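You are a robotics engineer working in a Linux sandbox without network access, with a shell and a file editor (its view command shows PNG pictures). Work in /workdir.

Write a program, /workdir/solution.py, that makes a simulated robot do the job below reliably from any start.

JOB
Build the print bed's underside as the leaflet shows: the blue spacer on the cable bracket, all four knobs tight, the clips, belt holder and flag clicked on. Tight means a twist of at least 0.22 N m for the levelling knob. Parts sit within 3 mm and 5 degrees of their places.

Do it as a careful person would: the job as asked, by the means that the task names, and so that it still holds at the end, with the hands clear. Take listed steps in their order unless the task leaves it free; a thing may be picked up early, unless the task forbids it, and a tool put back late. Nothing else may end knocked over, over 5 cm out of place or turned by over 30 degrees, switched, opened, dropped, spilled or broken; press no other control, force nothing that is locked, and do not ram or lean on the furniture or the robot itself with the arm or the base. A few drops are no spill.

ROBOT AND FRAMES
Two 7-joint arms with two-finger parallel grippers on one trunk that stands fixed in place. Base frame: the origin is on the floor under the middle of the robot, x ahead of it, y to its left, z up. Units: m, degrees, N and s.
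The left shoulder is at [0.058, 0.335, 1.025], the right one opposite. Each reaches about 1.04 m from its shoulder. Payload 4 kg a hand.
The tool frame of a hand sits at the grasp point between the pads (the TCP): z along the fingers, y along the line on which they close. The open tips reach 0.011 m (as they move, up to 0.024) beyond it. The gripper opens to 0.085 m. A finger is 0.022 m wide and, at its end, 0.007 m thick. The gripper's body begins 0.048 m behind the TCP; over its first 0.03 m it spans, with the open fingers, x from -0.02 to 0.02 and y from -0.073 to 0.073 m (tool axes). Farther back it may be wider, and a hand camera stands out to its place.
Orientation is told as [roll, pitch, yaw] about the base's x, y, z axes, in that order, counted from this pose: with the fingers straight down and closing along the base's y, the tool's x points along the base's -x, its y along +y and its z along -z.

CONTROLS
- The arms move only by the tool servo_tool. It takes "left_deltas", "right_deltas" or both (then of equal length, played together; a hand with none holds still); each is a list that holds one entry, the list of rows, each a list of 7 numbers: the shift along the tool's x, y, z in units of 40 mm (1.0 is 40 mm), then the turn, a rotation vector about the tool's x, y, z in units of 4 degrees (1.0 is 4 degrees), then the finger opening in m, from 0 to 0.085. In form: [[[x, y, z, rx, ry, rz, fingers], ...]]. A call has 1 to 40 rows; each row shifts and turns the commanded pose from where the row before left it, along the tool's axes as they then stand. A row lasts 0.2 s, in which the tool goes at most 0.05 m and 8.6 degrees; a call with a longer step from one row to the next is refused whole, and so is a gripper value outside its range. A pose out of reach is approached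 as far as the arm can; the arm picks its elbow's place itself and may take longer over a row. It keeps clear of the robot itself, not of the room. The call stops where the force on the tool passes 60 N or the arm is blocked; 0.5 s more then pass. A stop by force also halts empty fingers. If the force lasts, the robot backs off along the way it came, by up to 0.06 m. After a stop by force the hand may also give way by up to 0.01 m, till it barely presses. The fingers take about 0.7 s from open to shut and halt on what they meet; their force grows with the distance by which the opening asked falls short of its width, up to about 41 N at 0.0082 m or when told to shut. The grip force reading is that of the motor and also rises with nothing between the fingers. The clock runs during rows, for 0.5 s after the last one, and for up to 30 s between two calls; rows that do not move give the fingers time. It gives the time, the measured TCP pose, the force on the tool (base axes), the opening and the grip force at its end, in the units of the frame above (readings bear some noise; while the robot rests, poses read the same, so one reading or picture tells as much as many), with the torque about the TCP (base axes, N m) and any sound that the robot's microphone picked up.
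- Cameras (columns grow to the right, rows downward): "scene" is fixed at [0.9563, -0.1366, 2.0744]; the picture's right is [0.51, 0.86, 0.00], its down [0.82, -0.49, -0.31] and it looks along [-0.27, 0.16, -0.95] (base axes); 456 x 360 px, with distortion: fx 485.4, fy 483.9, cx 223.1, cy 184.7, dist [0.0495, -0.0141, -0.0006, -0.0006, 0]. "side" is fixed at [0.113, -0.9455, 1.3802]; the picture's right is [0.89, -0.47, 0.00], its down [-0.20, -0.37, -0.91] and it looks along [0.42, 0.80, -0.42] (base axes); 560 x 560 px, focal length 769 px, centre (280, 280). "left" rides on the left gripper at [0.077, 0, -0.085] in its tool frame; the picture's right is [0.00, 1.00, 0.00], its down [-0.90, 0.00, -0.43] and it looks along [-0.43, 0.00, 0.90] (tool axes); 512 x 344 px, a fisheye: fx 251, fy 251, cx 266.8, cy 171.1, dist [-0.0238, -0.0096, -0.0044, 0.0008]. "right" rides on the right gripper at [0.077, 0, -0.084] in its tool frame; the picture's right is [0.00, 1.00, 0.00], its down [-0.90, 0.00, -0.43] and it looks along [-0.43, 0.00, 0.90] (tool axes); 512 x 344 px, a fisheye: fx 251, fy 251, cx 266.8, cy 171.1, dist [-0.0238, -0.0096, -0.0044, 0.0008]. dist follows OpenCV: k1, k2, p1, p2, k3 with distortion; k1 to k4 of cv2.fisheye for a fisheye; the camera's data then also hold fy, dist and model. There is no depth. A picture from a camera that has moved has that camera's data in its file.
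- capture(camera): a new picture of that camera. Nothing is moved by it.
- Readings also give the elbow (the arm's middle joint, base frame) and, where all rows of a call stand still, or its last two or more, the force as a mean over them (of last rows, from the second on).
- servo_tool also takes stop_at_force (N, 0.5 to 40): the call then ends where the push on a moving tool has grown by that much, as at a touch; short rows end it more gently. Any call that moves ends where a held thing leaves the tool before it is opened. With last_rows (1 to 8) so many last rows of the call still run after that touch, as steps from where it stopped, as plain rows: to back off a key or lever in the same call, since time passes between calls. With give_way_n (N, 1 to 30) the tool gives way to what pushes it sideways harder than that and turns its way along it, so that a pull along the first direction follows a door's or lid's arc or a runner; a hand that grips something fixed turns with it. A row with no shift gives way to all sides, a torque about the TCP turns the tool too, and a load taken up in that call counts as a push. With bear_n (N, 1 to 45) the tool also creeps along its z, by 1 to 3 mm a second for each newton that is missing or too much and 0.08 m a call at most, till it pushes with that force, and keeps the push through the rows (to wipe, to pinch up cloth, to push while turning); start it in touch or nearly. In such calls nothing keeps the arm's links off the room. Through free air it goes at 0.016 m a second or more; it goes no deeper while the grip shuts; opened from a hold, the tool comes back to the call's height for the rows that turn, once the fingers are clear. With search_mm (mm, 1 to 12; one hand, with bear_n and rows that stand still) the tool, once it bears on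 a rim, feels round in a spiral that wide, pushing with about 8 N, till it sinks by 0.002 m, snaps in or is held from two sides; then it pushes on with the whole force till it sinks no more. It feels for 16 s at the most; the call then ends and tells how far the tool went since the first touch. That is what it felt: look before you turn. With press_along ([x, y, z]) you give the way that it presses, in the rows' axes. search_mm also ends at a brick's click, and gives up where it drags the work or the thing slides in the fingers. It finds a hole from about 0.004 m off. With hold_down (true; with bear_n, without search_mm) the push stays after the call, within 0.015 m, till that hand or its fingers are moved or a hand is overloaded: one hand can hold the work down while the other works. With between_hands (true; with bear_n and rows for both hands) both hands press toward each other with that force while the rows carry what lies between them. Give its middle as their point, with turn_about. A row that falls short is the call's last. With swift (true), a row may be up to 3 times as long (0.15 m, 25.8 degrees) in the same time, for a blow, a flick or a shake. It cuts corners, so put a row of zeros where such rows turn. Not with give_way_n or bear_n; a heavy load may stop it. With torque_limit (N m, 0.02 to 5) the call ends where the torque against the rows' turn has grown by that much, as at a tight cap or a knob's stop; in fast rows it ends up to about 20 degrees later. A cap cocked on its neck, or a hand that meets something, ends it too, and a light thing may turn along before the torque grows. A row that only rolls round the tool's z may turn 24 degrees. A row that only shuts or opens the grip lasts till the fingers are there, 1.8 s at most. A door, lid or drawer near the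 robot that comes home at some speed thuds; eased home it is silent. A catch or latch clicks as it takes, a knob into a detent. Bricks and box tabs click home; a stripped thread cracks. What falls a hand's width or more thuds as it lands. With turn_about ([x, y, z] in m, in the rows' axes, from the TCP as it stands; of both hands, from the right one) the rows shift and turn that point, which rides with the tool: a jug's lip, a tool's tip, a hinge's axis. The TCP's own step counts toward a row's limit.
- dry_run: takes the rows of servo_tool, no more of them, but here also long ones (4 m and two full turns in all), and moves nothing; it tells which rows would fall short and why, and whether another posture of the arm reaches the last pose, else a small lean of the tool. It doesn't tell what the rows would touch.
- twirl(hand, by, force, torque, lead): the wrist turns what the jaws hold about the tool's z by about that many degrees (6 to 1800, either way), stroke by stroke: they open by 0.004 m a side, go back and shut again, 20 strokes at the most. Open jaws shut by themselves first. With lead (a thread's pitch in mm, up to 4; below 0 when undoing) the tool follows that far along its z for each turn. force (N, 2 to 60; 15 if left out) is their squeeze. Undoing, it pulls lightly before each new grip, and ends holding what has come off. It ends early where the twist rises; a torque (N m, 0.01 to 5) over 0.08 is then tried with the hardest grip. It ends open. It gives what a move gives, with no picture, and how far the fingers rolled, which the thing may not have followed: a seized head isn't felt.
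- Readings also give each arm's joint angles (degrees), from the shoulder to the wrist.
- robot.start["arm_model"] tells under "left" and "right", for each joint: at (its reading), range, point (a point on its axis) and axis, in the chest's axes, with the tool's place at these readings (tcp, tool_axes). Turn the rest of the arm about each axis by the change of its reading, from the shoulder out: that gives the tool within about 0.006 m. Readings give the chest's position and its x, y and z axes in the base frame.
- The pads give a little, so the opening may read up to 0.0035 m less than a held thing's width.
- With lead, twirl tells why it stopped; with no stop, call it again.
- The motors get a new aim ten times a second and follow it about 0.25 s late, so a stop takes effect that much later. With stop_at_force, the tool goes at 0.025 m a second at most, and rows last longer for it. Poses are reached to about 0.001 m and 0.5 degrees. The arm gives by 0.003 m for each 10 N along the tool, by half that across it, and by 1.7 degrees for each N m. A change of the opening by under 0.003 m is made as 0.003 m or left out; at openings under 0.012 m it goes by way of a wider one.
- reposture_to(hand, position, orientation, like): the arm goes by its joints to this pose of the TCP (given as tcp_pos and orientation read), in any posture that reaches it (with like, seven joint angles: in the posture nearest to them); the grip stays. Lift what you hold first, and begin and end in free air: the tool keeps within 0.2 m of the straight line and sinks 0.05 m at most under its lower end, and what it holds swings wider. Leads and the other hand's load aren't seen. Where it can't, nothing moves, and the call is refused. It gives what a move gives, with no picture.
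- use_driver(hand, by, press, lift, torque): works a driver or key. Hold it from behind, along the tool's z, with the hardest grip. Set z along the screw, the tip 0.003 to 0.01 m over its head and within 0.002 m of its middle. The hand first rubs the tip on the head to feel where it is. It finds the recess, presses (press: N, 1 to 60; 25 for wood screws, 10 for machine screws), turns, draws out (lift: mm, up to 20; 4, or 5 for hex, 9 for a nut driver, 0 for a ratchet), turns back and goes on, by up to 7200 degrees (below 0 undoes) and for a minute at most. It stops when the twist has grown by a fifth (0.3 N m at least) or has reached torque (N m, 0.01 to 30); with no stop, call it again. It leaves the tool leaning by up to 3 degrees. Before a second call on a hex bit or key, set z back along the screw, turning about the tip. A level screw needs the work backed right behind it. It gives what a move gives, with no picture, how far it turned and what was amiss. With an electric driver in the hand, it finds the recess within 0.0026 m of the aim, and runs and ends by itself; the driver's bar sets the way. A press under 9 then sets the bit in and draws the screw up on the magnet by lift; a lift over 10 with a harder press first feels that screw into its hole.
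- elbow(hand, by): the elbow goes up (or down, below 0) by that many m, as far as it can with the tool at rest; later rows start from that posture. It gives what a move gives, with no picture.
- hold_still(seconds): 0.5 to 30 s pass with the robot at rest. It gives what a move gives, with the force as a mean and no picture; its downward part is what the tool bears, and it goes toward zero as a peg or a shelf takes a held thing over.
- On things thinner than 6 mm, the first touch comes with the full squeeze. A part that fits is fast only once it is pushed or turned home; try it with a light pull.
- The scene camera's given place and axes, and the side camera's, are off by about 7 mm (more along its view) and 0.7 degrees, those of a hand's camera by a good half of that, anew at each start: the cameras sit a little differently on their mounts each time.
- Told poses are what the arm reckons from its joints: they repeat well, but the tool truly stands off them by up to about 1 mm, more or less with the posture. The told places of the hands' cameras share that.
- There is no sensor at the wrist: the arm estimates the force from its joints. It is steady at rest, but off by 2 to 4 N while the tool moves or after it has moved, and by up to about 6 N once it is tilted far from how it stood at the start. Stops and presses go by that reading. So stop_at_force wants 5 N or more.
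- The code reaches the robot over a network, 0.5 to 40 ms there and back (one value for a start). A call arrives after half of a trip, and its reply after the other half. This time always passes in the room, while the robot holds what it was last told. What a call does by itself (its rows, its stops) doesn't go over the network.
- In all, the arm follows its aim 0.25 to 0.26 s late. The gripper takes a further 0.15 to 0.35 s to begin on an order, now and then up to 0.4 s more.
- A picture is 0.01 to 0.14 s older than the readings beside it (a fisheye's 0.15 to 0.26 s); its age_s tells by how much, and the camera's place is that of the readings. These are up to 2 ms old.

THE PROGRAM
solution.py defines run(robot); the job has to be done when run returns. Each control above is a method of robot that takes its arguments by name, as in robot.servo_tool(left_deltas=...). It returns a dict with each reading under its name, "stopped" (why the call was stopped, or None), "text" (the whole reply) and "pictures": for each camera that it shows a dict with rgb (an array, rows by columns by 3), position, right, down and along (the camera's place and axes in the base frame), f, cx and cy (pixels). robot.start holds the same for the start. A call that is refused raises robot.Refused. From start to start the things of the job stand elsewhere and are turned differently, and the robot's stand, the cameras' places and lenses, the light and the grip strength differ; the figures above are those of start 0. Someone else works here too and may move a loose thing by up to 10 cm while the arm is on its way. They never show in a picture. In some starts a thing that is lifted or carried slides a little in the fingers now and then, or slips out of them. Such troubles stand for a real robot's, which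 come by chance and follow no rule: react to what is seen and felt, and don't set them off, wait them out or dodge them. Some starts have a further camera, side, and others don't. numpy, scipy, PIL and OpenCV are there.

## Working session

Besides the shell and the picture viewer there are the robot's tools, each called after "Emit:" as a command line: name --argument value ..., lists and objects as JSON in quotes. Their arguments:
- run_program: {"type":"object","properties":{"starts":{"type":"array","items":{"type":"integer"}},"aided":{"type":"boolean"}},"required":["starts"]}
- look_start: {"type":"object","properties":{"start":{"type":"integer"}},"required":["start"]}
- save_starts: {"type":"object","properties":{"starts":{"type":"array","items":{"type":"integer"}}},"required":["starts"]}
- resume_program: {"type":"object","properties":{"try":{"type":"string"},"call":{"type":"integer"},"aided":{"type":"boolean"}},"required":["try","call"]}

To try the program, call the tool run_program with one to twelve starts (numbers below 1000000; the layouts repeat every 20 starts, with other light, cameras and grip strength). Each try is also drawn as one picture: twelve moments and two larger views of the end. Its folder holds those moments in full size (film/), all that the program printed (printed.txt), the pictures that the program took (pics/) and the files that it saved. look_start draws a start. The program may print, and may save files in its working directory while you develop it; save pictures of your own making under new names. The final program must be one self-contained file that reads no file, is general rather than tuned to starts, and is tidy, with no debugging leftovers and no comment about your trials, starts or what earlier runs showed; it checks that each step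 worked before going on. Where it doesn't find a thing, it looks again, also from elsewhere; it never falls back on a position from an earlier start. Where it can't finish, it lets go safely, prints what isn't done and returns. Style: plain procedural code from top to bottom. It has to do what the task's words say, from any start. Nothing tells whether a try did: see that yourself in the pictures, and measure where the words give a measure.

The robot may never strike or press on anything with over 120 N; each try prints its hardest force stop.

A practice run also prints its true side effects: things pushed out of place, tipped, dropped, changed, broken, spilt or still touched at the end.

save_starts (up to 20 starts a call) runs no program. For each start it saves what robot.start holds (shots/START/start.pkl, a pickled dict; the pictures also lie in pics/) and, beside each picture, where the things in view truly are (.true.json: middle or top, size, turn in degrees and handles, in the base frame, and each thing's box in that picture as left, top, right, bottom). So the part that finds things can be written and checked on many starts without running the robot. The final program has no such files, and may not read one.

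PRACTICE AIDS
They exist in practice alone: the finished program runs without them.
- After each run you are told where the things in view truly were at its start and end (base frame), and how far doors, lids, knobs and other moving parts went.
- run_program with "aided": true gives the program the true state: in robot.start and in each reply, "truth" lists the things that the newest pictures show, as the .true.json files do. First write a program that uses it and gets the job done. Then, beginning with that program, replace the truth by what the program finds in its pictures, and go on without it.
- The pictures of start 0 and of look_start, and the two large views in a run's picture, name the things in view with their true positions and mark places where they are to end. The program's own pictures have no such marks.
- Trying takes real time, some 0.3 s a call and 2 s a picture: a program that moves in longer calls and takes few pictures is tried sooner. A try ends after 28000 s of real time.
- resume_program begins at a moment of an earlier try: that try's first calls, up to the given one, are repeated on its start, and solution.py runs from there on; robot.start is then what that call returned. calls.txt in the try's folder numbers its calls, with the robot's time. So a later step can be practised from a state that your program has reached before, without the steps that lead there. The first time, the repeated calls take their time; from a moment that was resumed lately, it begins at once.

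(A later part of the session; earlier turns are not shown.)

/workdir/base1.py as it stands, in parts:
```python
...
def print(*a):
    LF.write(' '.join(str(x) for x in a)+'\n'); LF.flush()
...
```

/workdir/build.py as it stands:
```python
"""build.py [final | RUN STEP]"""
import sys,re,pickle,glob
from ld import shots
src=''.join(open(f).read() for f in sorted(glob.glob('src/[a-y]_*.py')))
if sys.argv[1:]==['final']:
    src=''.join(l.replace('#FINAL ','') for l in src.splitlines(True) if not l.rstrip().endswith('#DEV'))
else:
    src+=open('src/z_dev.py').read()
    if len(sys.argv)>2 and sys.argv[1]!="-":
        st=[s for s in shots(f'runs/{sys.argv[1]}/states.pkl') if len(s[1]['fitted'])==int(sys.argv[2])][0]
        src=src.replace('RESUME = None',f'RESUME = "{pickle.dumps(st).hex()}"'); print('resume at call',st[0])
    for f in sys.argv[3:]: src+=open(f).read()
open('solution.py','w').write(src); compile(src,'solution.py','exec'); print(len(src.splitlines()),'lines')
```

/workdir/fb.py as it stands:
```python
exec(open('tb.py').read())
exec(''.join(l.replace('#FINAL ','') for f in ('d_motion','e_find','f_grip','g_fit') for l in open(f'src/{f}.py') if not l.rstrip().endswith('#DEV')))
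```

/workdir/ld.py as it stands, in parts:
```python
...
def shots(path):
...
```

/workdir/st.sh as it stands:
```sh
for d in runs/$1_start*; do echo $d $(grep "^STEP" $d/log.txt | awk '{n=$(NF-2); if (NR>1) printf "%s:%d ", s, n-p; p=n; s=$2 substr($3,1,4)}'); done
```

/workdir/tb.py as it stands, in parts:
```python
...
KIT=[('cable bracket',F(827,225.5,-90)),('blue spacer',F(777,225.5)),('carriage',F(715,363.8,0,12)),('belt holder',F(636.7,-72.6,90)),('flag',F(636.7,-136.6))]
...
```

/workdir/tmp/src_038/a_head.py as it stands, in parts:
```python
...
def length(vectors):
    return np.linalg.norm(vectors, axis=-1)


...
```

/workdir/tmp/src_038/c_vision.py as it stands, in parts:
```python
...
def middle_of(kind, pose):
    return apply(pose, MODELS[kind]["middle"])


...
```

Emit:
run_program --starts '[147,149,131]'

```text
start 147: the program ran to its end; ended at 709 s after 389 calls; force stops 0; side effects: none; picture: runs/040_start147/film.png
truly, at the start (base frame, m): cable bracket middle [0.827, 0.209, 0.758], turned -180.0 degrees; short bed spacer middle [0.777, 0.225, 0.756], turned -90.0 degrees; long bed spacer middle [0.73, 0.225, 0.758], turned -90.0 degrees; long bed spacer middle [0.683, 0.225, 0.758], turned -90.0 degrees; long bed spacer middle [0.636, 0.225, 0.758], turned -90.0 degrees; bed carriage middle [0.715, 0.363, 0.767], turned -90.0 degrees; linear bearing middle [0.769, -0.213, 0.76], turned -90.0 degrees; linear bearing middle [0.769, -0.273, 0.76], turned -90.0 degrees; linear bearing middle [0.701, -0.273, 0.76], turned -90.0 degrees; levelling knob middle [0.771, -0.073, 0.757], turned -90.0 degrees; levelling knob middle [0.771, -0.143, 0.757], turned -90.0 degrees; levelling knob middle [0.701, -0.073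, 0.757], turned -90.0 degrees; levelling knob middle [0.701, -0.143, 0.757], turned -90.0 degrees; bearing clip middle [0.637, -0.202, 0.762], turned -90.0 degrees; bearing clip middle [0.637, -0.272, 0.762], turned -90.0 degrees; bearing clip middle [0.701, -0.212, 0.762], turned -90.0 degrees
truly, at the end (base frame, m): cable bracket middle [0.783, 0.149, 0.758], turned -92.0 degrees; short bed spacer middle [0.766, 0.149, 0.764], turned -91.0 degrees; long bed spacer middle [0.616, 0.152, 0.762], turned -91.0 degrees; long bed spacer middle [0.614, 0.0, 0.762], turned -115.0 degrees; long bed spacer middle [0.765, -0.001, 0.762], turned -104.0 degrees; bed carriage middle [0.691, 0.075, 0.777], turned -91.0 degrees; linear bearing middle [0.665, 0.112, 0.786], turned -91.0 degrees; linear bearing middle [0.691, 0.038, 0.786], turned -91.0 degrees; linear bearing middle [0.717, 0.112, 0.786], turned -91.0 degrees; levelling knob middle [0.771, -0.073, 0.757], turned -90.0 degrees; levelling knob middle [0.771, -0.143, 0.757], turned -90.0 degrees; levelling knob middle [0.622, -0.095, 0.757], turned -90.0 degrees; levelling knob middle [0.765, 0.0, 0.783], turned -138.0 degrees; bearing clip middle [0.717, 0.112, 0.788], turned -91.0 degrees; bearing clip middle [0.691, 0.038, 0.788], turned -91.0 degrees; bearing clip middle [0.665, 0.112, 0.788], turned -91.0 degrees
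carriage: it slipped out of the fingers; trying again
knob: the fingers didn't get hold of it; trying again
All parts are fitted.

start 149: the program ran to its end; ended at 637 s after 350 calls; force stops 0; side effects: none; picture: runs/040_start149/film.png
truly, at the start (base frame, m): cable bracket middle [0.827, 0.209, 0.758], turned -180.0 degrees; short bed spacer middle [0.777, 0.225, 0.756], turned -90.0 degrees; long bed spacer middle [0.73, 0.225, 0.758], turned -90.0 degrees; long bed spacer middle [0.683, 0.225, 0.758], turned -90.0 degrees; long bed spacer middle [0.636, 0.225, 0.758], turned -90.0 degrees; bed carriage middle [0.715, 0.363, 0.767], turned -90.0 degrees; linear bearing middle [0.769, -0.213, 0.76], turned -90.0 degrees; linear bearing middle [0.769, -0.273, 0.76], turned -90.0 degrees; linear bearing middle [0.701, -0.273, 0.76], turned -90.0 degrees; levelling knob middle [0.771, -0.073, 0.757], turned -90.0 degrees; levelling knob middle [0.771, -0.143, 0.757], turned -90.0 degrees; levelling knob middle [0.701, -0.073, 0.757], turned -90.0 degrees; levelling knob middle [0.701, -0.143, 0.757], turned -90.0 degrees; bearing clip middle [0.637, -0.202, 0.762], turned -90.0 degrees; bearing clip middle [0.637, -0.272, 0.762], turned -90.0 degrees; bearing clip middle [0.701, -0.212, 0.762], turned -90.0 degrees
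truly, at the end (base frame, m): cable bracket middle [0.783, 0.148, 0.758], turned -92.0 degrees; short bed spacer middle [0.767, 0.149, 0.764], turned -96.0 degrees; long bed spacer middle [0.765, -0.001, 0.762], turned -119.0 degrees; long bed spacer middle [0.615, 0.0, 0.762], turned -114.0 degrees; long bed spacer middle [0.617, 0.15, 0.762], turned -87.0 degrees; bed carriage middle [0.691, 0.075, 0.777], turned -90.0 degrees; linear bearing middle [0.665, 0.112, 0.786], turned -90.0 degrees; linear bearing middle [0.691, 0.039, 0.786], turned -90.0 degrees; linear bearing middle [0.717, 0.111, 0.786], turned -90.0 degrees; levelling knob middle [0.771, -0.073, 0.757], turned -90.0 degrees; levelling knob middle [0.765, -0.001, 0.783], turned -57.0 degrees; levelling knob middle [0.701, -0.073, 0.757], turned -90.0 degrees; levelling knob middle [0.701, -0.143, 0.757], turned -90.0 degrees; bearing clip middle [0.665, 0.112, 0.788], turned -90.0 degrees; bearing clip middle [0.691, 0.038, 0.788], turned -90.0 degrees; bearing clip middle [0.717, 0.111, 0.788], turned -90.0 degrees
All parts are fitted.

start 131: the program ran to its end; ended at 653 s after 348 calls; force stops 0; side effects: none; picture: runs/040_start131/film.png
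truly, at the start (base frame, m): cable bracket middle [0.827, 0.209, 0.758], turned -180.0 degrees; short bed spacer middle [0.777, 0.225, 0.756], turned -90.0 degrees; long bed spacer middle [0.73, 0.225, 0.758], turned -90.0 degrees; long bed spacer middle [0.683, 0.225, 0.758], turned -90.0 degrees; long bed spacer middle [0.636, 0.225, 0.758], turned -90.0 degrees; bed carriage middle [0.715, 0.363, 0.767], turned -90.0 degrees; linear bearing middle [0.769, -0.213, 0.76], turned -90.0 degrees; linear bearing middle [0.769, -0.273, 0.76], turned -90.0 degrees; linear bearing middle [0.701, -0.273, 0.76], turned -90.0 degrees; levelling knob middle [0.771, -0.073, 0.757], turned -90.0 degrees; levelling knob middle [0.771, -0.143, 0.757], turned -90.0 degrees; levelling knob middle [0.701, -0.073, 0.757], turned -90.0 degrees; levelling knob middle [0.701, -0.143, 0.757], turned -90.0 degrees; bearing clip middle [0.637, -0.202, 0.762], turned -90.0 degrees; bearing clip middle [0.637, -0.272, 0.762], turned -90.0 degrees; bearing clip middle [0.701, -0.212, 0.762], turned -90.0 degrees
truly, at the end (base frame, m): cable bracket middle [0.783, 0.149, 0.758], turned -92.0 degrees; long bed spacer middle [0.617, 0.151, 0.762], turned -92.0 degrees; long bed spacer middle [0.765, 0.0, 0.762], turned -106.0 degrees; long bed spacer middle [0.615, 0.002, 0.762], turned -115.0 degrees; bed carriage middle [0.691, 0.075, 0.777], turned -91.0 degrees; linear bearing middle [0.691, 0.038, 0.786], turned -91.0 degrees; linear bearing middle [0.665, 0.112, 0.786], turned -90.0 degrees; linear bearing middle [0.718, 0.111, 0.786], turned -89.0 degrees; levelling knob middle [0.772, -0.073, 0.757], turned -90.0 degrees; levelling knob middle [0.772, -0.143, 0.757], turned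 -90.0 degrees; levelling knob middle [0.617, 0.151, 0.783], turned -114.0 degrees; levelling knob middle [0.702, -0.143, 0.757], turned -90.0 degrees; bearing clip middle [0.666, 0.113, 0.788], turned -91.0 degrees; bearing clip middle [0.691, 0.038, 0.788], turned -91.0 degrees; bearing clip middle [0.718, 0.112, 0.788], turned -90.0 degrees; belt holder middle [0.691, 0.075, 0.785], turned 90.0 degrees
cable bracket: it slipped out of the fingers; trying again
All parts are fitted.
```

```bash
cd /workdir; ./st.sh 040; grep -H recall runs/040*/log.txt; cat > t52.py <<'EOF'
import sys,glob
exec(open('fb.py').read())
for d in sorted(glob.glob(f'runs/{sys.argv[1]}_*')):
    seen=set()
    for n,j in shots(d+'/states.pkl'):
        for k,p,m in j['glimpses']:
            q=middle_of(k,p)
            if not any(kk==k and length(middle_of(kk,pp)-q)<0.012 for kk,pp in KIT): seen.add((k,round(q[0]*100)*10,round(q[1]*100)*10,round(float(m),2)))
    print(d,sorted(seen),'left at the end',{(k,round(p[0,3]*100),round(p[1,3]*100)) for k,p,m in j['glimpses']})
EOF
python t52.py 040
```

```text
runs/040_start131 0cabl:34 1blue:14 2red:13 3red:13 4red:13 5carr:16 6bear:20 7bear:13 8bear:13 9clip:16 10clip:17 11clip:16 12belt:20 13flag:17
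runs/040_start147 0cabl:24 1blue:14 2red:13 3red:15 4red:13 5carr:33 6bear:14 7bear:13 8bear:13 9clip:16 10clip:16 11clip:16 12belt:22 13flag:16
runs/040_start149 0cabl:16 1blue:14 2red:13 3red:13 4red:13 5carr:16 6bear:20 7bear:13 8bear:13 9clip:16 10clip:15 11clip:17 12belt:20 13flag:19
runs/040_start131/log.txt:   recall cable bracket [827.6, 224.9, 748.8] rpy [0.0, 0.0, -90.1]
runs/040_start147/log.txt:   recall bearing [768.7, -272.7, 749.4] rpy [-0.0, -0.0, 1.3]
runs/040_start147/log.txt:   recall clip [635.8, -273.1, 748.4] rpy [-0.0, 0.0, -0.9]
runs/040_start149/log.txt:   recall cable bracket [827.3, 224.9, 749.0] rpy [0.0, 0.0, -90.0]
runs/040_start149/log.txt:   recall bearing [769.9, -273.2, 749.9] rpy [0.0, -0.0, -0.2]
runs/040_start131 [] left at the end {('knob', 70, -14), ('knob', 70, -7), ('knob', 77, -14)}
runs/040_start147 [] left at the end {('knob', 70, -14), ('knob', 70, -7), ('knob', 77, -14), ('knob', 77, -7)}
runs/040_start149 [] left at the end {('knob', 70, -14), ('knob', 70, -7), ('knob', 77, -14), ('knob', 77, -7)}
```

```bash
cd /workdir; for s in 035_start130 035_start133 030_start108; do awk '/^STEP 0/,/^STEP 1/' runs/$s/log.txt | grep "plan\|SETBACK" | cut -c1-120; done; python build.py - - o2.py
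```

```text
  plan left pitch 8 cost 30.3 0 take [822.5, 200.5, 780.7] rpy [-170.0, -8.0, -90.1]
  SETBACK the fingers didn't get hold of it
  plan left pitch 16 cost 76.8 3 take [804.0, 148.9, 781.5] rpy [-170.0, -16.0, -91.3]
  plan left pitch 8 cost 35.0 0 take [822.9, 200.5, 780.6] rpy [-170.0, -8.0, -90.0]
  SETBACK the fingers didn't get hold of it
  plan left pitch 8 cost 33.8 0 take [803.6, 178.0, 780.6] rpy [-170.0, -8.0, -85.2]
  plan left pitch 8 cost 29.9 0 take [822.8, 201.5, 780.7] rpy [-170.0, -8.0, -90.4]
  SETBACK it slipped out of the fingers
  plan left pitch 8 cost 32.5 0 take [824.8, 202.5, 780.7] rpy [-170.0, -8.0, -89.7]
1996 lines
```

Emit:
run_program --starts '[147,149,34,35,36,37]'

```text
start 147: the program ran to its end; ended at 1031 s after 524 calls; force stops 0; side effects: none; picture: runs/041_start147/film.png
truly, at the start (base frame, m): cable bracket middle [0.827, 0.209, 0.758], turned -180.0 degrees; short bed spacer middle [0.777, 0.225, 0.756], turned -90.0 degrees; long bed spacer middle [0.73, 0.225, 0.758], turned -90.0 degrees; long bed spacer middle [0.683, 0.225, 0.758], turned -90.0 degrees; long bed spacer middle [0.636, 0.225, 0.758], turned -90.0 degrees; bed carriage middle [0.715, 0.363, 0.767], turned -90.0 degrees; linear bearing middle [0.769, -0.213, 0.76], turned -90.0 degrees; linear bearing middle [0.769, -0.273, 0.76], turned -90.0 degrees; linear bearing middle [0.701, -0.273, 0.76], turned -90.0 degrees; levelling knob middle [0.771, -0.073, 0.757], turned -90.0 degrees; levelling knob middle [0.771, -0.143, 0.757], turned -90.0 degrees; levelling knob middle [0.701, -0.073, 0.757], turned -90.0 degrees; levelling knob middle [0.701, -0.143, 0.757], turned -90.0 degrees; bearing clip middle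 [0.637, -0.202, 0.762], turned -90.0 degrees; bearing clip middle [0.637, -0.272, 0.762], turned -90.0 degrees; bearing clip middle [0.701, -0.212, 0.762], turned -90.0 degrees
truly, at the end (base frame, m): cable bracket middle [0.781, 0.149, 0.758], turned -91.0 degrees; short bed spacer middle [0.765, 0.149, 0.764], turned -52.0 degrees; long bed spacer middle [0.616, -0.001, 0.762], turned -119.0 degrees; long bed spacer middle [0.765, -0.001, 0.762], turned -111.0 degrees; long bed spacer middle [0.615, 0.149, 0.762], turned -94.0 degrees; bed carriage middle [0.69, 0.074, 0.777], turned -90.0 degrees; linear bearing middle [0.717, 0.111, 0.786], turned -90.0 degrees; linear bearing middle [0.665, 0.111, 0.786], turned -90.0 degrees; linear bearing middle [0.691, 0.037, 0.786], turned -90.0 degrees; levelling knob middle [0.771, -0.074, 0.757], turned -90.0 degrees; levelling knob middle [0.77, -0.141, 0.757], turned -95.0 degrees; levelling knob middle [0.614, 0.149, 0.783], turned -28.0 degrees; levelling knob middle [0.701, -0.144, 0.757], turned -90.0 degrees; bearing clip middle [0.716, 0.111, 0.788], turned -90.0 degrees; bearing clip middle [0.664, 0.111, 0.788], turned -90.0 degrees; bearing clip middle [0.691, 0.037, 0.788], turned 90.0 degrees
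cable bracket: it slipped out of the fingers; trying again
blue spacer: it slipped out of the fingers; trying again
blue spacer: the fingers didn't get hold of it; trying again
carriage: it slipped out of the fingers; trying again
bearing: it slipped out of the fingers; trying again
bearing: it slipped out of the fingers; trying again
bearing: it slipped out of the fingers; trying again
clip: it slipped out of the fingers; trying again
clip: it slipped out of the fingers; trying again
clip: the fingers met something on the way down; trying again
flag: it slipped out of the fingers; trying again
All parts are fitted.

start 149: the program ran to its end; ended at 915 s after 481 calls; force stops 0; side effects: none; picture: runs/041_start149/film.png
truly, at the start (base frame, m): cable bracket middle [0.827, 0.209, 0.758], turned -180.0 degrees; short bed spacer middle [0.777, 0.225, 0.756], turned -90.0 degrees; long bed spacer middle [0.73, 0.225, 0.758], turned -90.0 degrees; long bed spacer middle [0.683, 0.225, 0.758], turned -90.0 degrees; long bed spacer middle [0.636, 0.225, 0.758], turned -90.0 degrees; bed carriage middle [0.715, 0.363, 0.767], turned -90.0 degrees; linear bearing middle [0.769, -0.213, 0.76], turned -90.0 degrees; linear bearing middle [0.769, -0.273, 0.76], turned -90.0 degrees; linear bearing middle [0.701, -0.273, 0.76], turned -90.0 degrees; levelling knob middle [0.771, -0.073, 0.757], turned -90.0 degrees; levelling knob middle [0.771, -0.143, 0.757], turned -90.0 degrees; levelling knob middle [0.701, -0.073, 0.757], turned -90.0 degrees; levelling knob middle [0.701, -0.143, 0.757], turned -90.0 degrees; bearing clip middle [0.637, -0.202, 0.762], turned -90.0 degrees; bearing clip middle [0.637, -0.272, 0.762], turned -90.0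 degrees; bearing clip middle [0.701, -0.212, 0.762], turned -90.0 degrees
truly, at the end (base frame, m): cable bracket middle [0.78, 0.148, 0.758], turned -91.0 degrees; short bed spacer middle [0.764, 0.148, 0.764], turned -19.0 degrees; long bed spacer middle [0.615, -0.002, 0.762], turned -109.0 degrees; long bed spacer middle [0.765, -0.001, 0.762], turned 21.0 degrees; long bed spacer middle [0.615, 0.148, 0.762], turned 32.0 degrees; bed carriage middle [0.69, 0.074, 0.777], turned -90.0 degrees; linear bearing middle [0.664, 0.11, 0.786], turned -90.0 degrees; linear bearing middle [0.69, 0.036, 0.786], turned -90.0 degrees; linear bearing middle [0.716, 0.111, 0.786], turned -90.0 degrees; levelling knob middle [0.771, -0.074, 0.757], turned -90.0 degrees; levelling knob middle [0.771, -0.144, 0.757], turned -90.0 degrees; levelling knob middle [0.615, 0.148, 0.783], turned 6.0 degrees; levelling knob middle [0.701, -0.144, 0.757], turned -90.0 degrees; bearing clip middle [0.664, 0.111, 0.788], turned -90.0 degrees; bearing clip middle [0.69, 0.037, 0.788], turned -90.0 degrees; bearing clip middle [0.716, 0.11, 0.788], turned -90.0 degrees
cable bracket: it slipped out of the fingers; trying again
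blue spacer: it slipped out of the fingers; trying again
red spacer: it slipped out of the fingers; trying again
red spacer: it slipped out of the fingers; trying again
knob: it slipped out of the fingers; trying again
bearing: it slipped out of the fingers; trying again
bearing: it slipped out of the fingers; trying again
bearing: it slipped out of the fingers; trying again
belt holder: it slipped out of the fingers; trying again
flag: it slipped out of the fingers; trying again
All parts are fitted.

start 34: the program ran to its end; ended at 982 s after 501 calls; force stops 0; side effects: none; picture: runs/041_start34/film.png
truly, at the start (base frame, m): cable bracket middle [0.827, 0.209, 0.758], turned -180.0 degrees; short bed spacer middle [0.777, 0.225, 0.756], turned -90.0 degrees; long bed spacer middle [0.73, 0.225, 0.758], turned -90.0 degrees; long bed spacer middle [0.683, 0.225, 0.758], turned -90.0 degrees; long bed spacer middle [0.636, 0.225, 0.758], turned -90.0 degrees; bed carriage middle [0.715, 0.363, 0.767], turned -90.0 degrees; linear bearing middle [0.769, -0.213, 0.76], turned -90.0 degrees; linear bearing middle [0.769, -0.273, 0.76], turned -90.0 degrees; linear bearing middle [0.701, -0.273, 0.76], turned -90.0 degrees; levelling knob middle [0.771, -0.073, 0.757], turned -90.0 degrees; levelling knob middle [0.771, -0.143, 0.757], turned -90.0 degrees; levelling knob middle [0.701, -0.073, 0.757], turned -90.0 degrees; levelling knob middle [0.701, -0.143, 0.757], turned -90.0 degrees; bearing clip middle [0.637, -0.202, 0.762], turned -90.0 degrees; bearing clip middle [0.637, -0.272, 0.762], turned -90.0 degrees; bearing clip middle [0.701, -0.212, 0.762], turned -90.0 degrees
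truly, at the end (base frame, m): cable bracket middle [0.784, 0.148, 0.758], turned -90.0 degrees; short bed spacer middle [0.768, 0.148, 0.764], turned -23.0 degrees; long bed spacer middle [0.616, 0.0, 0.762], turned 22.0 degrees; long bed spacer middle [0.766, -0.002, 0.762], turned 25.0 degrees; long bed spacer middle [0.619, 0.151, 0.762], turned -76.0 degrees; bed carriage middle [0.692, 0.075, 0.777], turned -91.0 degrees; linear bearing middle [0.667, 0.113, 0.786], turned -90.0 degrees; linear bearing middle [0.692, 0.038, 0.786], turned -91.0 degrees; linear bearing middle [0.719, 0.112, 0.786], turned -91.0 degrees; levelling knob middle [0.773, -0.074, 0.757], turned -90.0 degrees; levelling knob middle [0.772, -0.144, 0.757], turned -90.0 degrees; levelling knob middle [0.722, 0.004, 0.766], turned -33.0 degrees; levelling knob middle [0.768, 0.148, 0.783], turned -84.0 degrees; bearing clip middle [0.719, 0.112, 0.788], turned -91.0 degrees; bearing clip middle [0.692, 0.038, 0.788], turned -91.0 degrees; bearing clip middle [0.667, 0.112, 0.788], turned -91.0 degrees
cable bracket: the fingers didn't get hold of it; trying again
cable bracket: it slipped out of the fingers; trying again
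blue spacer: it slipped out of the fingers; trying again
red spacer: it slipped out of the fingers; trying again
red spacer: it slipped out of the fingers; trying again
knob: it slipped out of the fingers; trying again
bearing: it slipped out of the fingers; trying again
clip: it slipped out of the fingers; trying again
clip: it slipped out of the fingers; trying again
flag: it slipped out of the fingers; trying again
All parts are fitted.

start 35: the program ran to its end; ended at 1749 s after 970 calls; force stops 0; side effects: none; picture: runs/041_start35/film.png
truly, at the start (base frame, m): cable bracket middle [0.827, 0.209, 0.758], turned -180.0 degrees; short bed spacer middle [0.777, 0.225, 0.756], turned -90.0 degrees; long bed spacer middle [0.73, 0.225, 0.758], turned -90.0 degrees; long bed spacer middle [0.683, 0.225, 0.758], turned -90.0 degrees; long bed spacer middle [0.636, 0.225, 0.758], turned -90.0 degrees; bed carriage middle [0.715, 0.363, 0.767], turned -90.0 degrees; linear bearing middle [0.769, -0.213, 0.76], turned -90.0 degrees; linear bearing middle [0.769, -0.273, 0.76], turned -90.0 degrees; linear bearing middle [0.701, -0.273, 0.76], turned -90.0 degrees; levelling knob middle [0.771, -0.073, 0.757], turned -90.0 degrees; levelling knob middle [0.771, -0.143, 0.757], turned -90.0 degrees; levelling knob middle [0.701, -0.073, 0.757], turned -90.0 degrees; levelling knob middle [0.701, -0.143, 0.757], turned -90.0 degrees; bearing clip middle [0.637, -0.202, 0.762], turned -90.0 degrees; bearing clip middle [0.637, -0.272, 0.762], turned -90.0 degrees; bearing clip middle [0.701, -0.212, 0.762], turned -90.0 degrees
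truly, at the end (base frame, m): cable bracket middle [0.796, 0.149, 0.758], turned -91.0 degrees; short bed spacer middle [0.766, 0.149, 0.764], turned -97.0 degrees; long bed spacer middle [0.766, -0.001, 0.762], turned -129.0 degrees; long bed spacer middle [0.616, -0.001, 0.762], turned -144.0 degrees; long bed spacer middle [0.616, 0.149, 0.762], turned 7.0 degrees; bed carriage middle [0.691, 0.074, 0.777], turned -90.0 degrees; linear bearing middle [0.713, -0.225, 0.758], turned 62.0 degrees; linear bearing middle [0.666, 0.112, 0.786], turned -90.0 degrees; linear bearing middle [0.718, 0.11, 0.786], turned 90.0 degrees; levelling knob middle [0.765, -0.065, 0.757], turned -78.0 degrees; levelling knob middle [0.777, -0.143, 0.757], turned -88.0 degrees; levelling knob middle [0.765, -0.001, 0.783], turned -32.0 degrees; levelling knob middle [0.702, -0.144, 0.757], turned -90.0 degrees; bearing clip middle [0.718, 0.111, 0.788], turned -90.0 degrees; bearing clip middle [0.691, 0.037, 0.788], turned -89.0 degrees; bearing clip middle [0.666, 0.111, 0.788], turned -91.0 degrees
cable bracket: it slipped out of the fingers; trying again
red spacer: it slipped out of the fingers; trying again
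knob: it slipped out of the fingers; trying again
bearing: it slipped out of the fingers; trying again
bearing: it slipped out of the fingers; trying again
bearing: the fingers met something on the way down; trying again
GAVE UP no bearing can be found and taken
flag: it slipped out of the fingers; trying again
All parts are fitted.

start 36: the program ran to its end; ended at 1318 s after 671 calls; force stops 0; side effects: none; picture: runs/041_start36/film.png
truly, at the start (base frame, m): cable bracket middle [0.827, 0.209, 0.758], turned -180.0 degrees; short bed spacer middle [0.777, 0.225, 0.756], turned -90.0 degrees; long bed spacer middle [0.73, 0.225, 0.758], turned -90.0 degrees; long bed spacer middle [0.683, 0.225, 0.758], turned -90.0 degrees; long bed spacer middle [0.636, 0.225, 0.758], turned -90.0 degrees; bed carriage middle [0.715, 0.363, 0.767], turned -90.0 degrees; linear bearing middle [0.769, -0.213, 0.76], turned -90.0 degrees; linear bearing middle [0.769, -0.273, 0.76], turned -90.0 degrees; linear bearing middle [0.701, -0.273, 0.76], turned -90.0 degrees; levelling knob middle [0.771, -0.073, 0.757], turned -90.0 degrees; levelling knob middle [0.771, -0.143, 0.757], turned -90.0 degrees; levelling knob middle [0.701, -0.073, 0.757], turned -90.0 degrees; levelling knob middle [0.701, -0.143, 0.757], turned -90.0 degrees; bearing clip middle [0.637, -0.202, 0.762], turned -90.0 degrees; bearing clip middle [0.637, -0.272, 0.762], turned -90.0 degrees; bearing clip middle [0.701, -0.212, 0.762], turned -90.0 degrees
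truly, at the end (base frame, m): cable bracket middle [0.784, 0.149, 0.758], turned -91.0 degrees; short bed spacer middle [0.768, 0.148, 0.764], turned -16.0 degrees; long bed spacer middle [0.765, -0.001, 0.762], turned -104.0 degrees; long bed spacer middle [0.615, 0.0, 0.762], turned -143.0 degrees; long bed spacer middle [0.618, 0.15, 0.762], turned 19.0 degrees; bed carriage middle [0.692, 0.074, 0.777], turned -91.0 degrees; linear bearing middle [0.719, 0.111, 0.786], turned -90.0 degrees; linear bearing middle [0.691, 0.037, 0.786], turned 91.0 degrees; linear bearing middle [0.667, 0.112, 0.786], turned -91.0 degrees; levelling knob middle [0.772, -0.074, 0.757], turned -90.0 degrees; levelling knob middle [0.772, -0.144, 0.757], turned -90.0 degrees; levelling knob middle [0.716, -0.044, 0.757], turned -66.0 degrees; levelling knob middle [0.765, -0.001, 0.783], turned -70.0 degrees; bearing clip middle [0.692, 0.037, 0.788], turned -91.0 degrees; bearing clip middle [0.719, 0.111, 0.788], turned -91.0 degrees; bearing clip middle [0.667, 0.112, 0.788], turned -91.0 degrees
cable bracket: it slipped out of the fingers; trying again
blue spacer: it slipped out of the fingers; trying again
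red spacer: it slipped out of the fingers; trying again
red spacer: it slipped out of the fingers; trying again
red spacer: it slipped out of the fingers; trying again
red spacer: the fingers met something on the way down; trying again
carriage: it slipped out of the fingers; trying again
knob: it slipped out of the fingers; trying again
bearing: it slipped out of the fingers; trying again
bearing: it slipped out of the fingers; trying again
bearing: it slipped out of the fingers; trying again
clip: it slipped out of the fingers; trying again
belt holder: it slipped out of the fingers; trying again
GAVE UP no belt holder can be found and taken
flag: it slipped out of the fingers; trying again
All parts are fitted.

start 37: the program ran to its end; ended at 780 s after 395 calls; force stops 0; side effects: none; picture: runs/041_start37/film.png
truly, at the start (base frame, m): cable bracket middle [0.827, 0.209, 0.758], turned -180.0 degrees; short bed spacer middle [0.777, 0.225, 0.756], turned -90.0 degrees; long bed spacer middle [0.73, 0.225, 0.758], turned -90.0 degrees; long bed spacer middle [0.683, 0.225, 0.758], turned -90.0 degrees; long bed spacer middle [0.636, 0.225, 0.758], turned -90.0 degrees; bed carriage middle [0.715, 0.363, 0.767], turned -90.0 degrees; linear bearing middle [0.769, -0.213, 0.76], turned -90.0 degrees; linear bearing middle [0.769, -0.273, 0.76], turned -90.0 degrees; linear bearing middle [0.701, -0.273, 0.76], turned -90.0 degrees; levelling knob middle [0.771, -0.073, 0.757], turned -90.0 degrees; levelling knob middle [0.771, -0.143, 0.757], turned -90.0 degrees; levelling knob middle [0.701, -0.073, 0.757], turned -90.0 degrees; levelling knob middle [0.701, -0.143, 0.757], turned -90.0 degrees; bearing clip middle [0.637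, -0.202, 0.762], turned -90.0 degrees; bearing clip middle [0.637, -0.272, 0.762], turned -90.0 degrees; bearing clip middle [0.701, -0.212, 0.762], turned -90.0 degrees
truly, at the end (base frame, m): cable bracket middle [0.782, 0.15, 0.758], turned -90.0 degrees; short bed spacer middle [0.765, 0.15, 0.764], turned -39.0 degrees; long bed spacer middle [0.616, 0.15, 0.762], turned 63.0 degrees; long bed spacer middle [0.765, 0.0, 0.762], turned 47.0 degrees; long bed spacer middle [0.615, 0.0, 0.762], turned -175.0 degrees; bed carriage middle [0.715, 0.32, 0.767], turned -90.0 degrees; linear bearing middle [0.769, -0.213, 0.76], turned -90.0 degrees; linear bearing middle [0.769, -0.273, 0.76], turned -90.0 degrees; linear bearing middle [0.701, -0.273, 0.76], turned -90.0 degrees; levelling knob middle [0.771, -0.073, 0.757], turned -90.0 degrees; levelling knob middle [0.771, -0.143, 0.757], turned -90.0 degrees; levelling knob middle [0.701, -0.073, 0.757], turned -90.0 degrees; levelling knob middle [0.701, -0.143, 0.757], turned -90.0 degrees; bearing clip middle [0.637, -0.202, 0.762], turned -90.0 degrees; bearing clip middle [0.637, -0.272, 0.762], turned -90.0 degrees; bearing clip middle [0.701, -0.212, 0.762], turned -90.0 degrees
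blue spacer: it slipped out of the fingers; trying again
red spacer: it slipped out of the fingers; trying again
red spacer: the fingers didn't get hold of it; trying again
red spacer: the fingers didn't get hold of it; trying again
red spacer: it slipped out of the fingers; trying again
red spacer: the hand didn't get where it was to go; trying again
red spacer: the hand didn't get where it was to go
carriage: the hand didn't get where it was to go; trying again
carriage: the hand didn't get where it was to go; trying again
carriage: the hand didn't get where it was to go; trying again
carriage: it slipped out of the fingers; trying again
carriage: the hand didn't get where it was to go; trying again
carriage: the hand didn't get where it was to go; trying again
carriage: it slipped out of the fingers; trying again
carriage: the hand didn't get where it was to go; trying again
GAVE UP the carriage couldn't be fitted
Stopped: the carriage couldn't be fitted
Not fitted: carriage, knob, bearing, bearing, bearing, clip, clip, clip, belt holder, flag
```

```bash
cd /workdir && ls && wc -l src/*.py && ls runs | tail -12
```

```text
ba.json
ba.py
base0.py
base1.py
build.py
ds.py
e2.py
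e3.py
e4.py
e5.py
e6.py
e7.py
ed.py
ev.sh
evd.py
exp1.py
fb.py
fit0.py
geo.py
kin.py
ld.py
lg.sh
lint.py
mk.sh
o1.py
o2.py
o3.py
o4.py
o5.py
pics
runs
sh.sh
sheet.py
shots
shw.py
solution.py
src
st.sh
start0
t1.py
t2.py
t20.py
t21.py
t22.py
t23.py
t24.py
t25.py
t26.py
t27.py
t28.py
t29.py
t3.py
t30.py
t31.py
t32.py
t33.py
t34.py
t35.py
t36.py
t37.py
t38.py
t39.py
t4.py
t40.py
t41.py
t42.py
t43.py
t44.py
t45.py
t46.py
t47.py
t48.py
t49.py
t5.py
t50.py
t51.py
t52.py
t6.py
t7.py
t8.py
t9.py
tb.py
tmp
v.py
x1.py
xb.py
y1.py
y2.py
y3.py
   85 src/a_head.py
  163 src/b_models.py
  480 src/c_vision.py
  181 src/d_motion.py
  313 src/e_find.py
  306 src/f_grip.py
  360 src/g_fit.py
   67 src/z_dev.py
 1955 total
039_start144
039_start147
039_start149
040_start131
040_start147
040_start149
041_start147
041_start149
041_start34
041_start35
041_start36
041_start37
```

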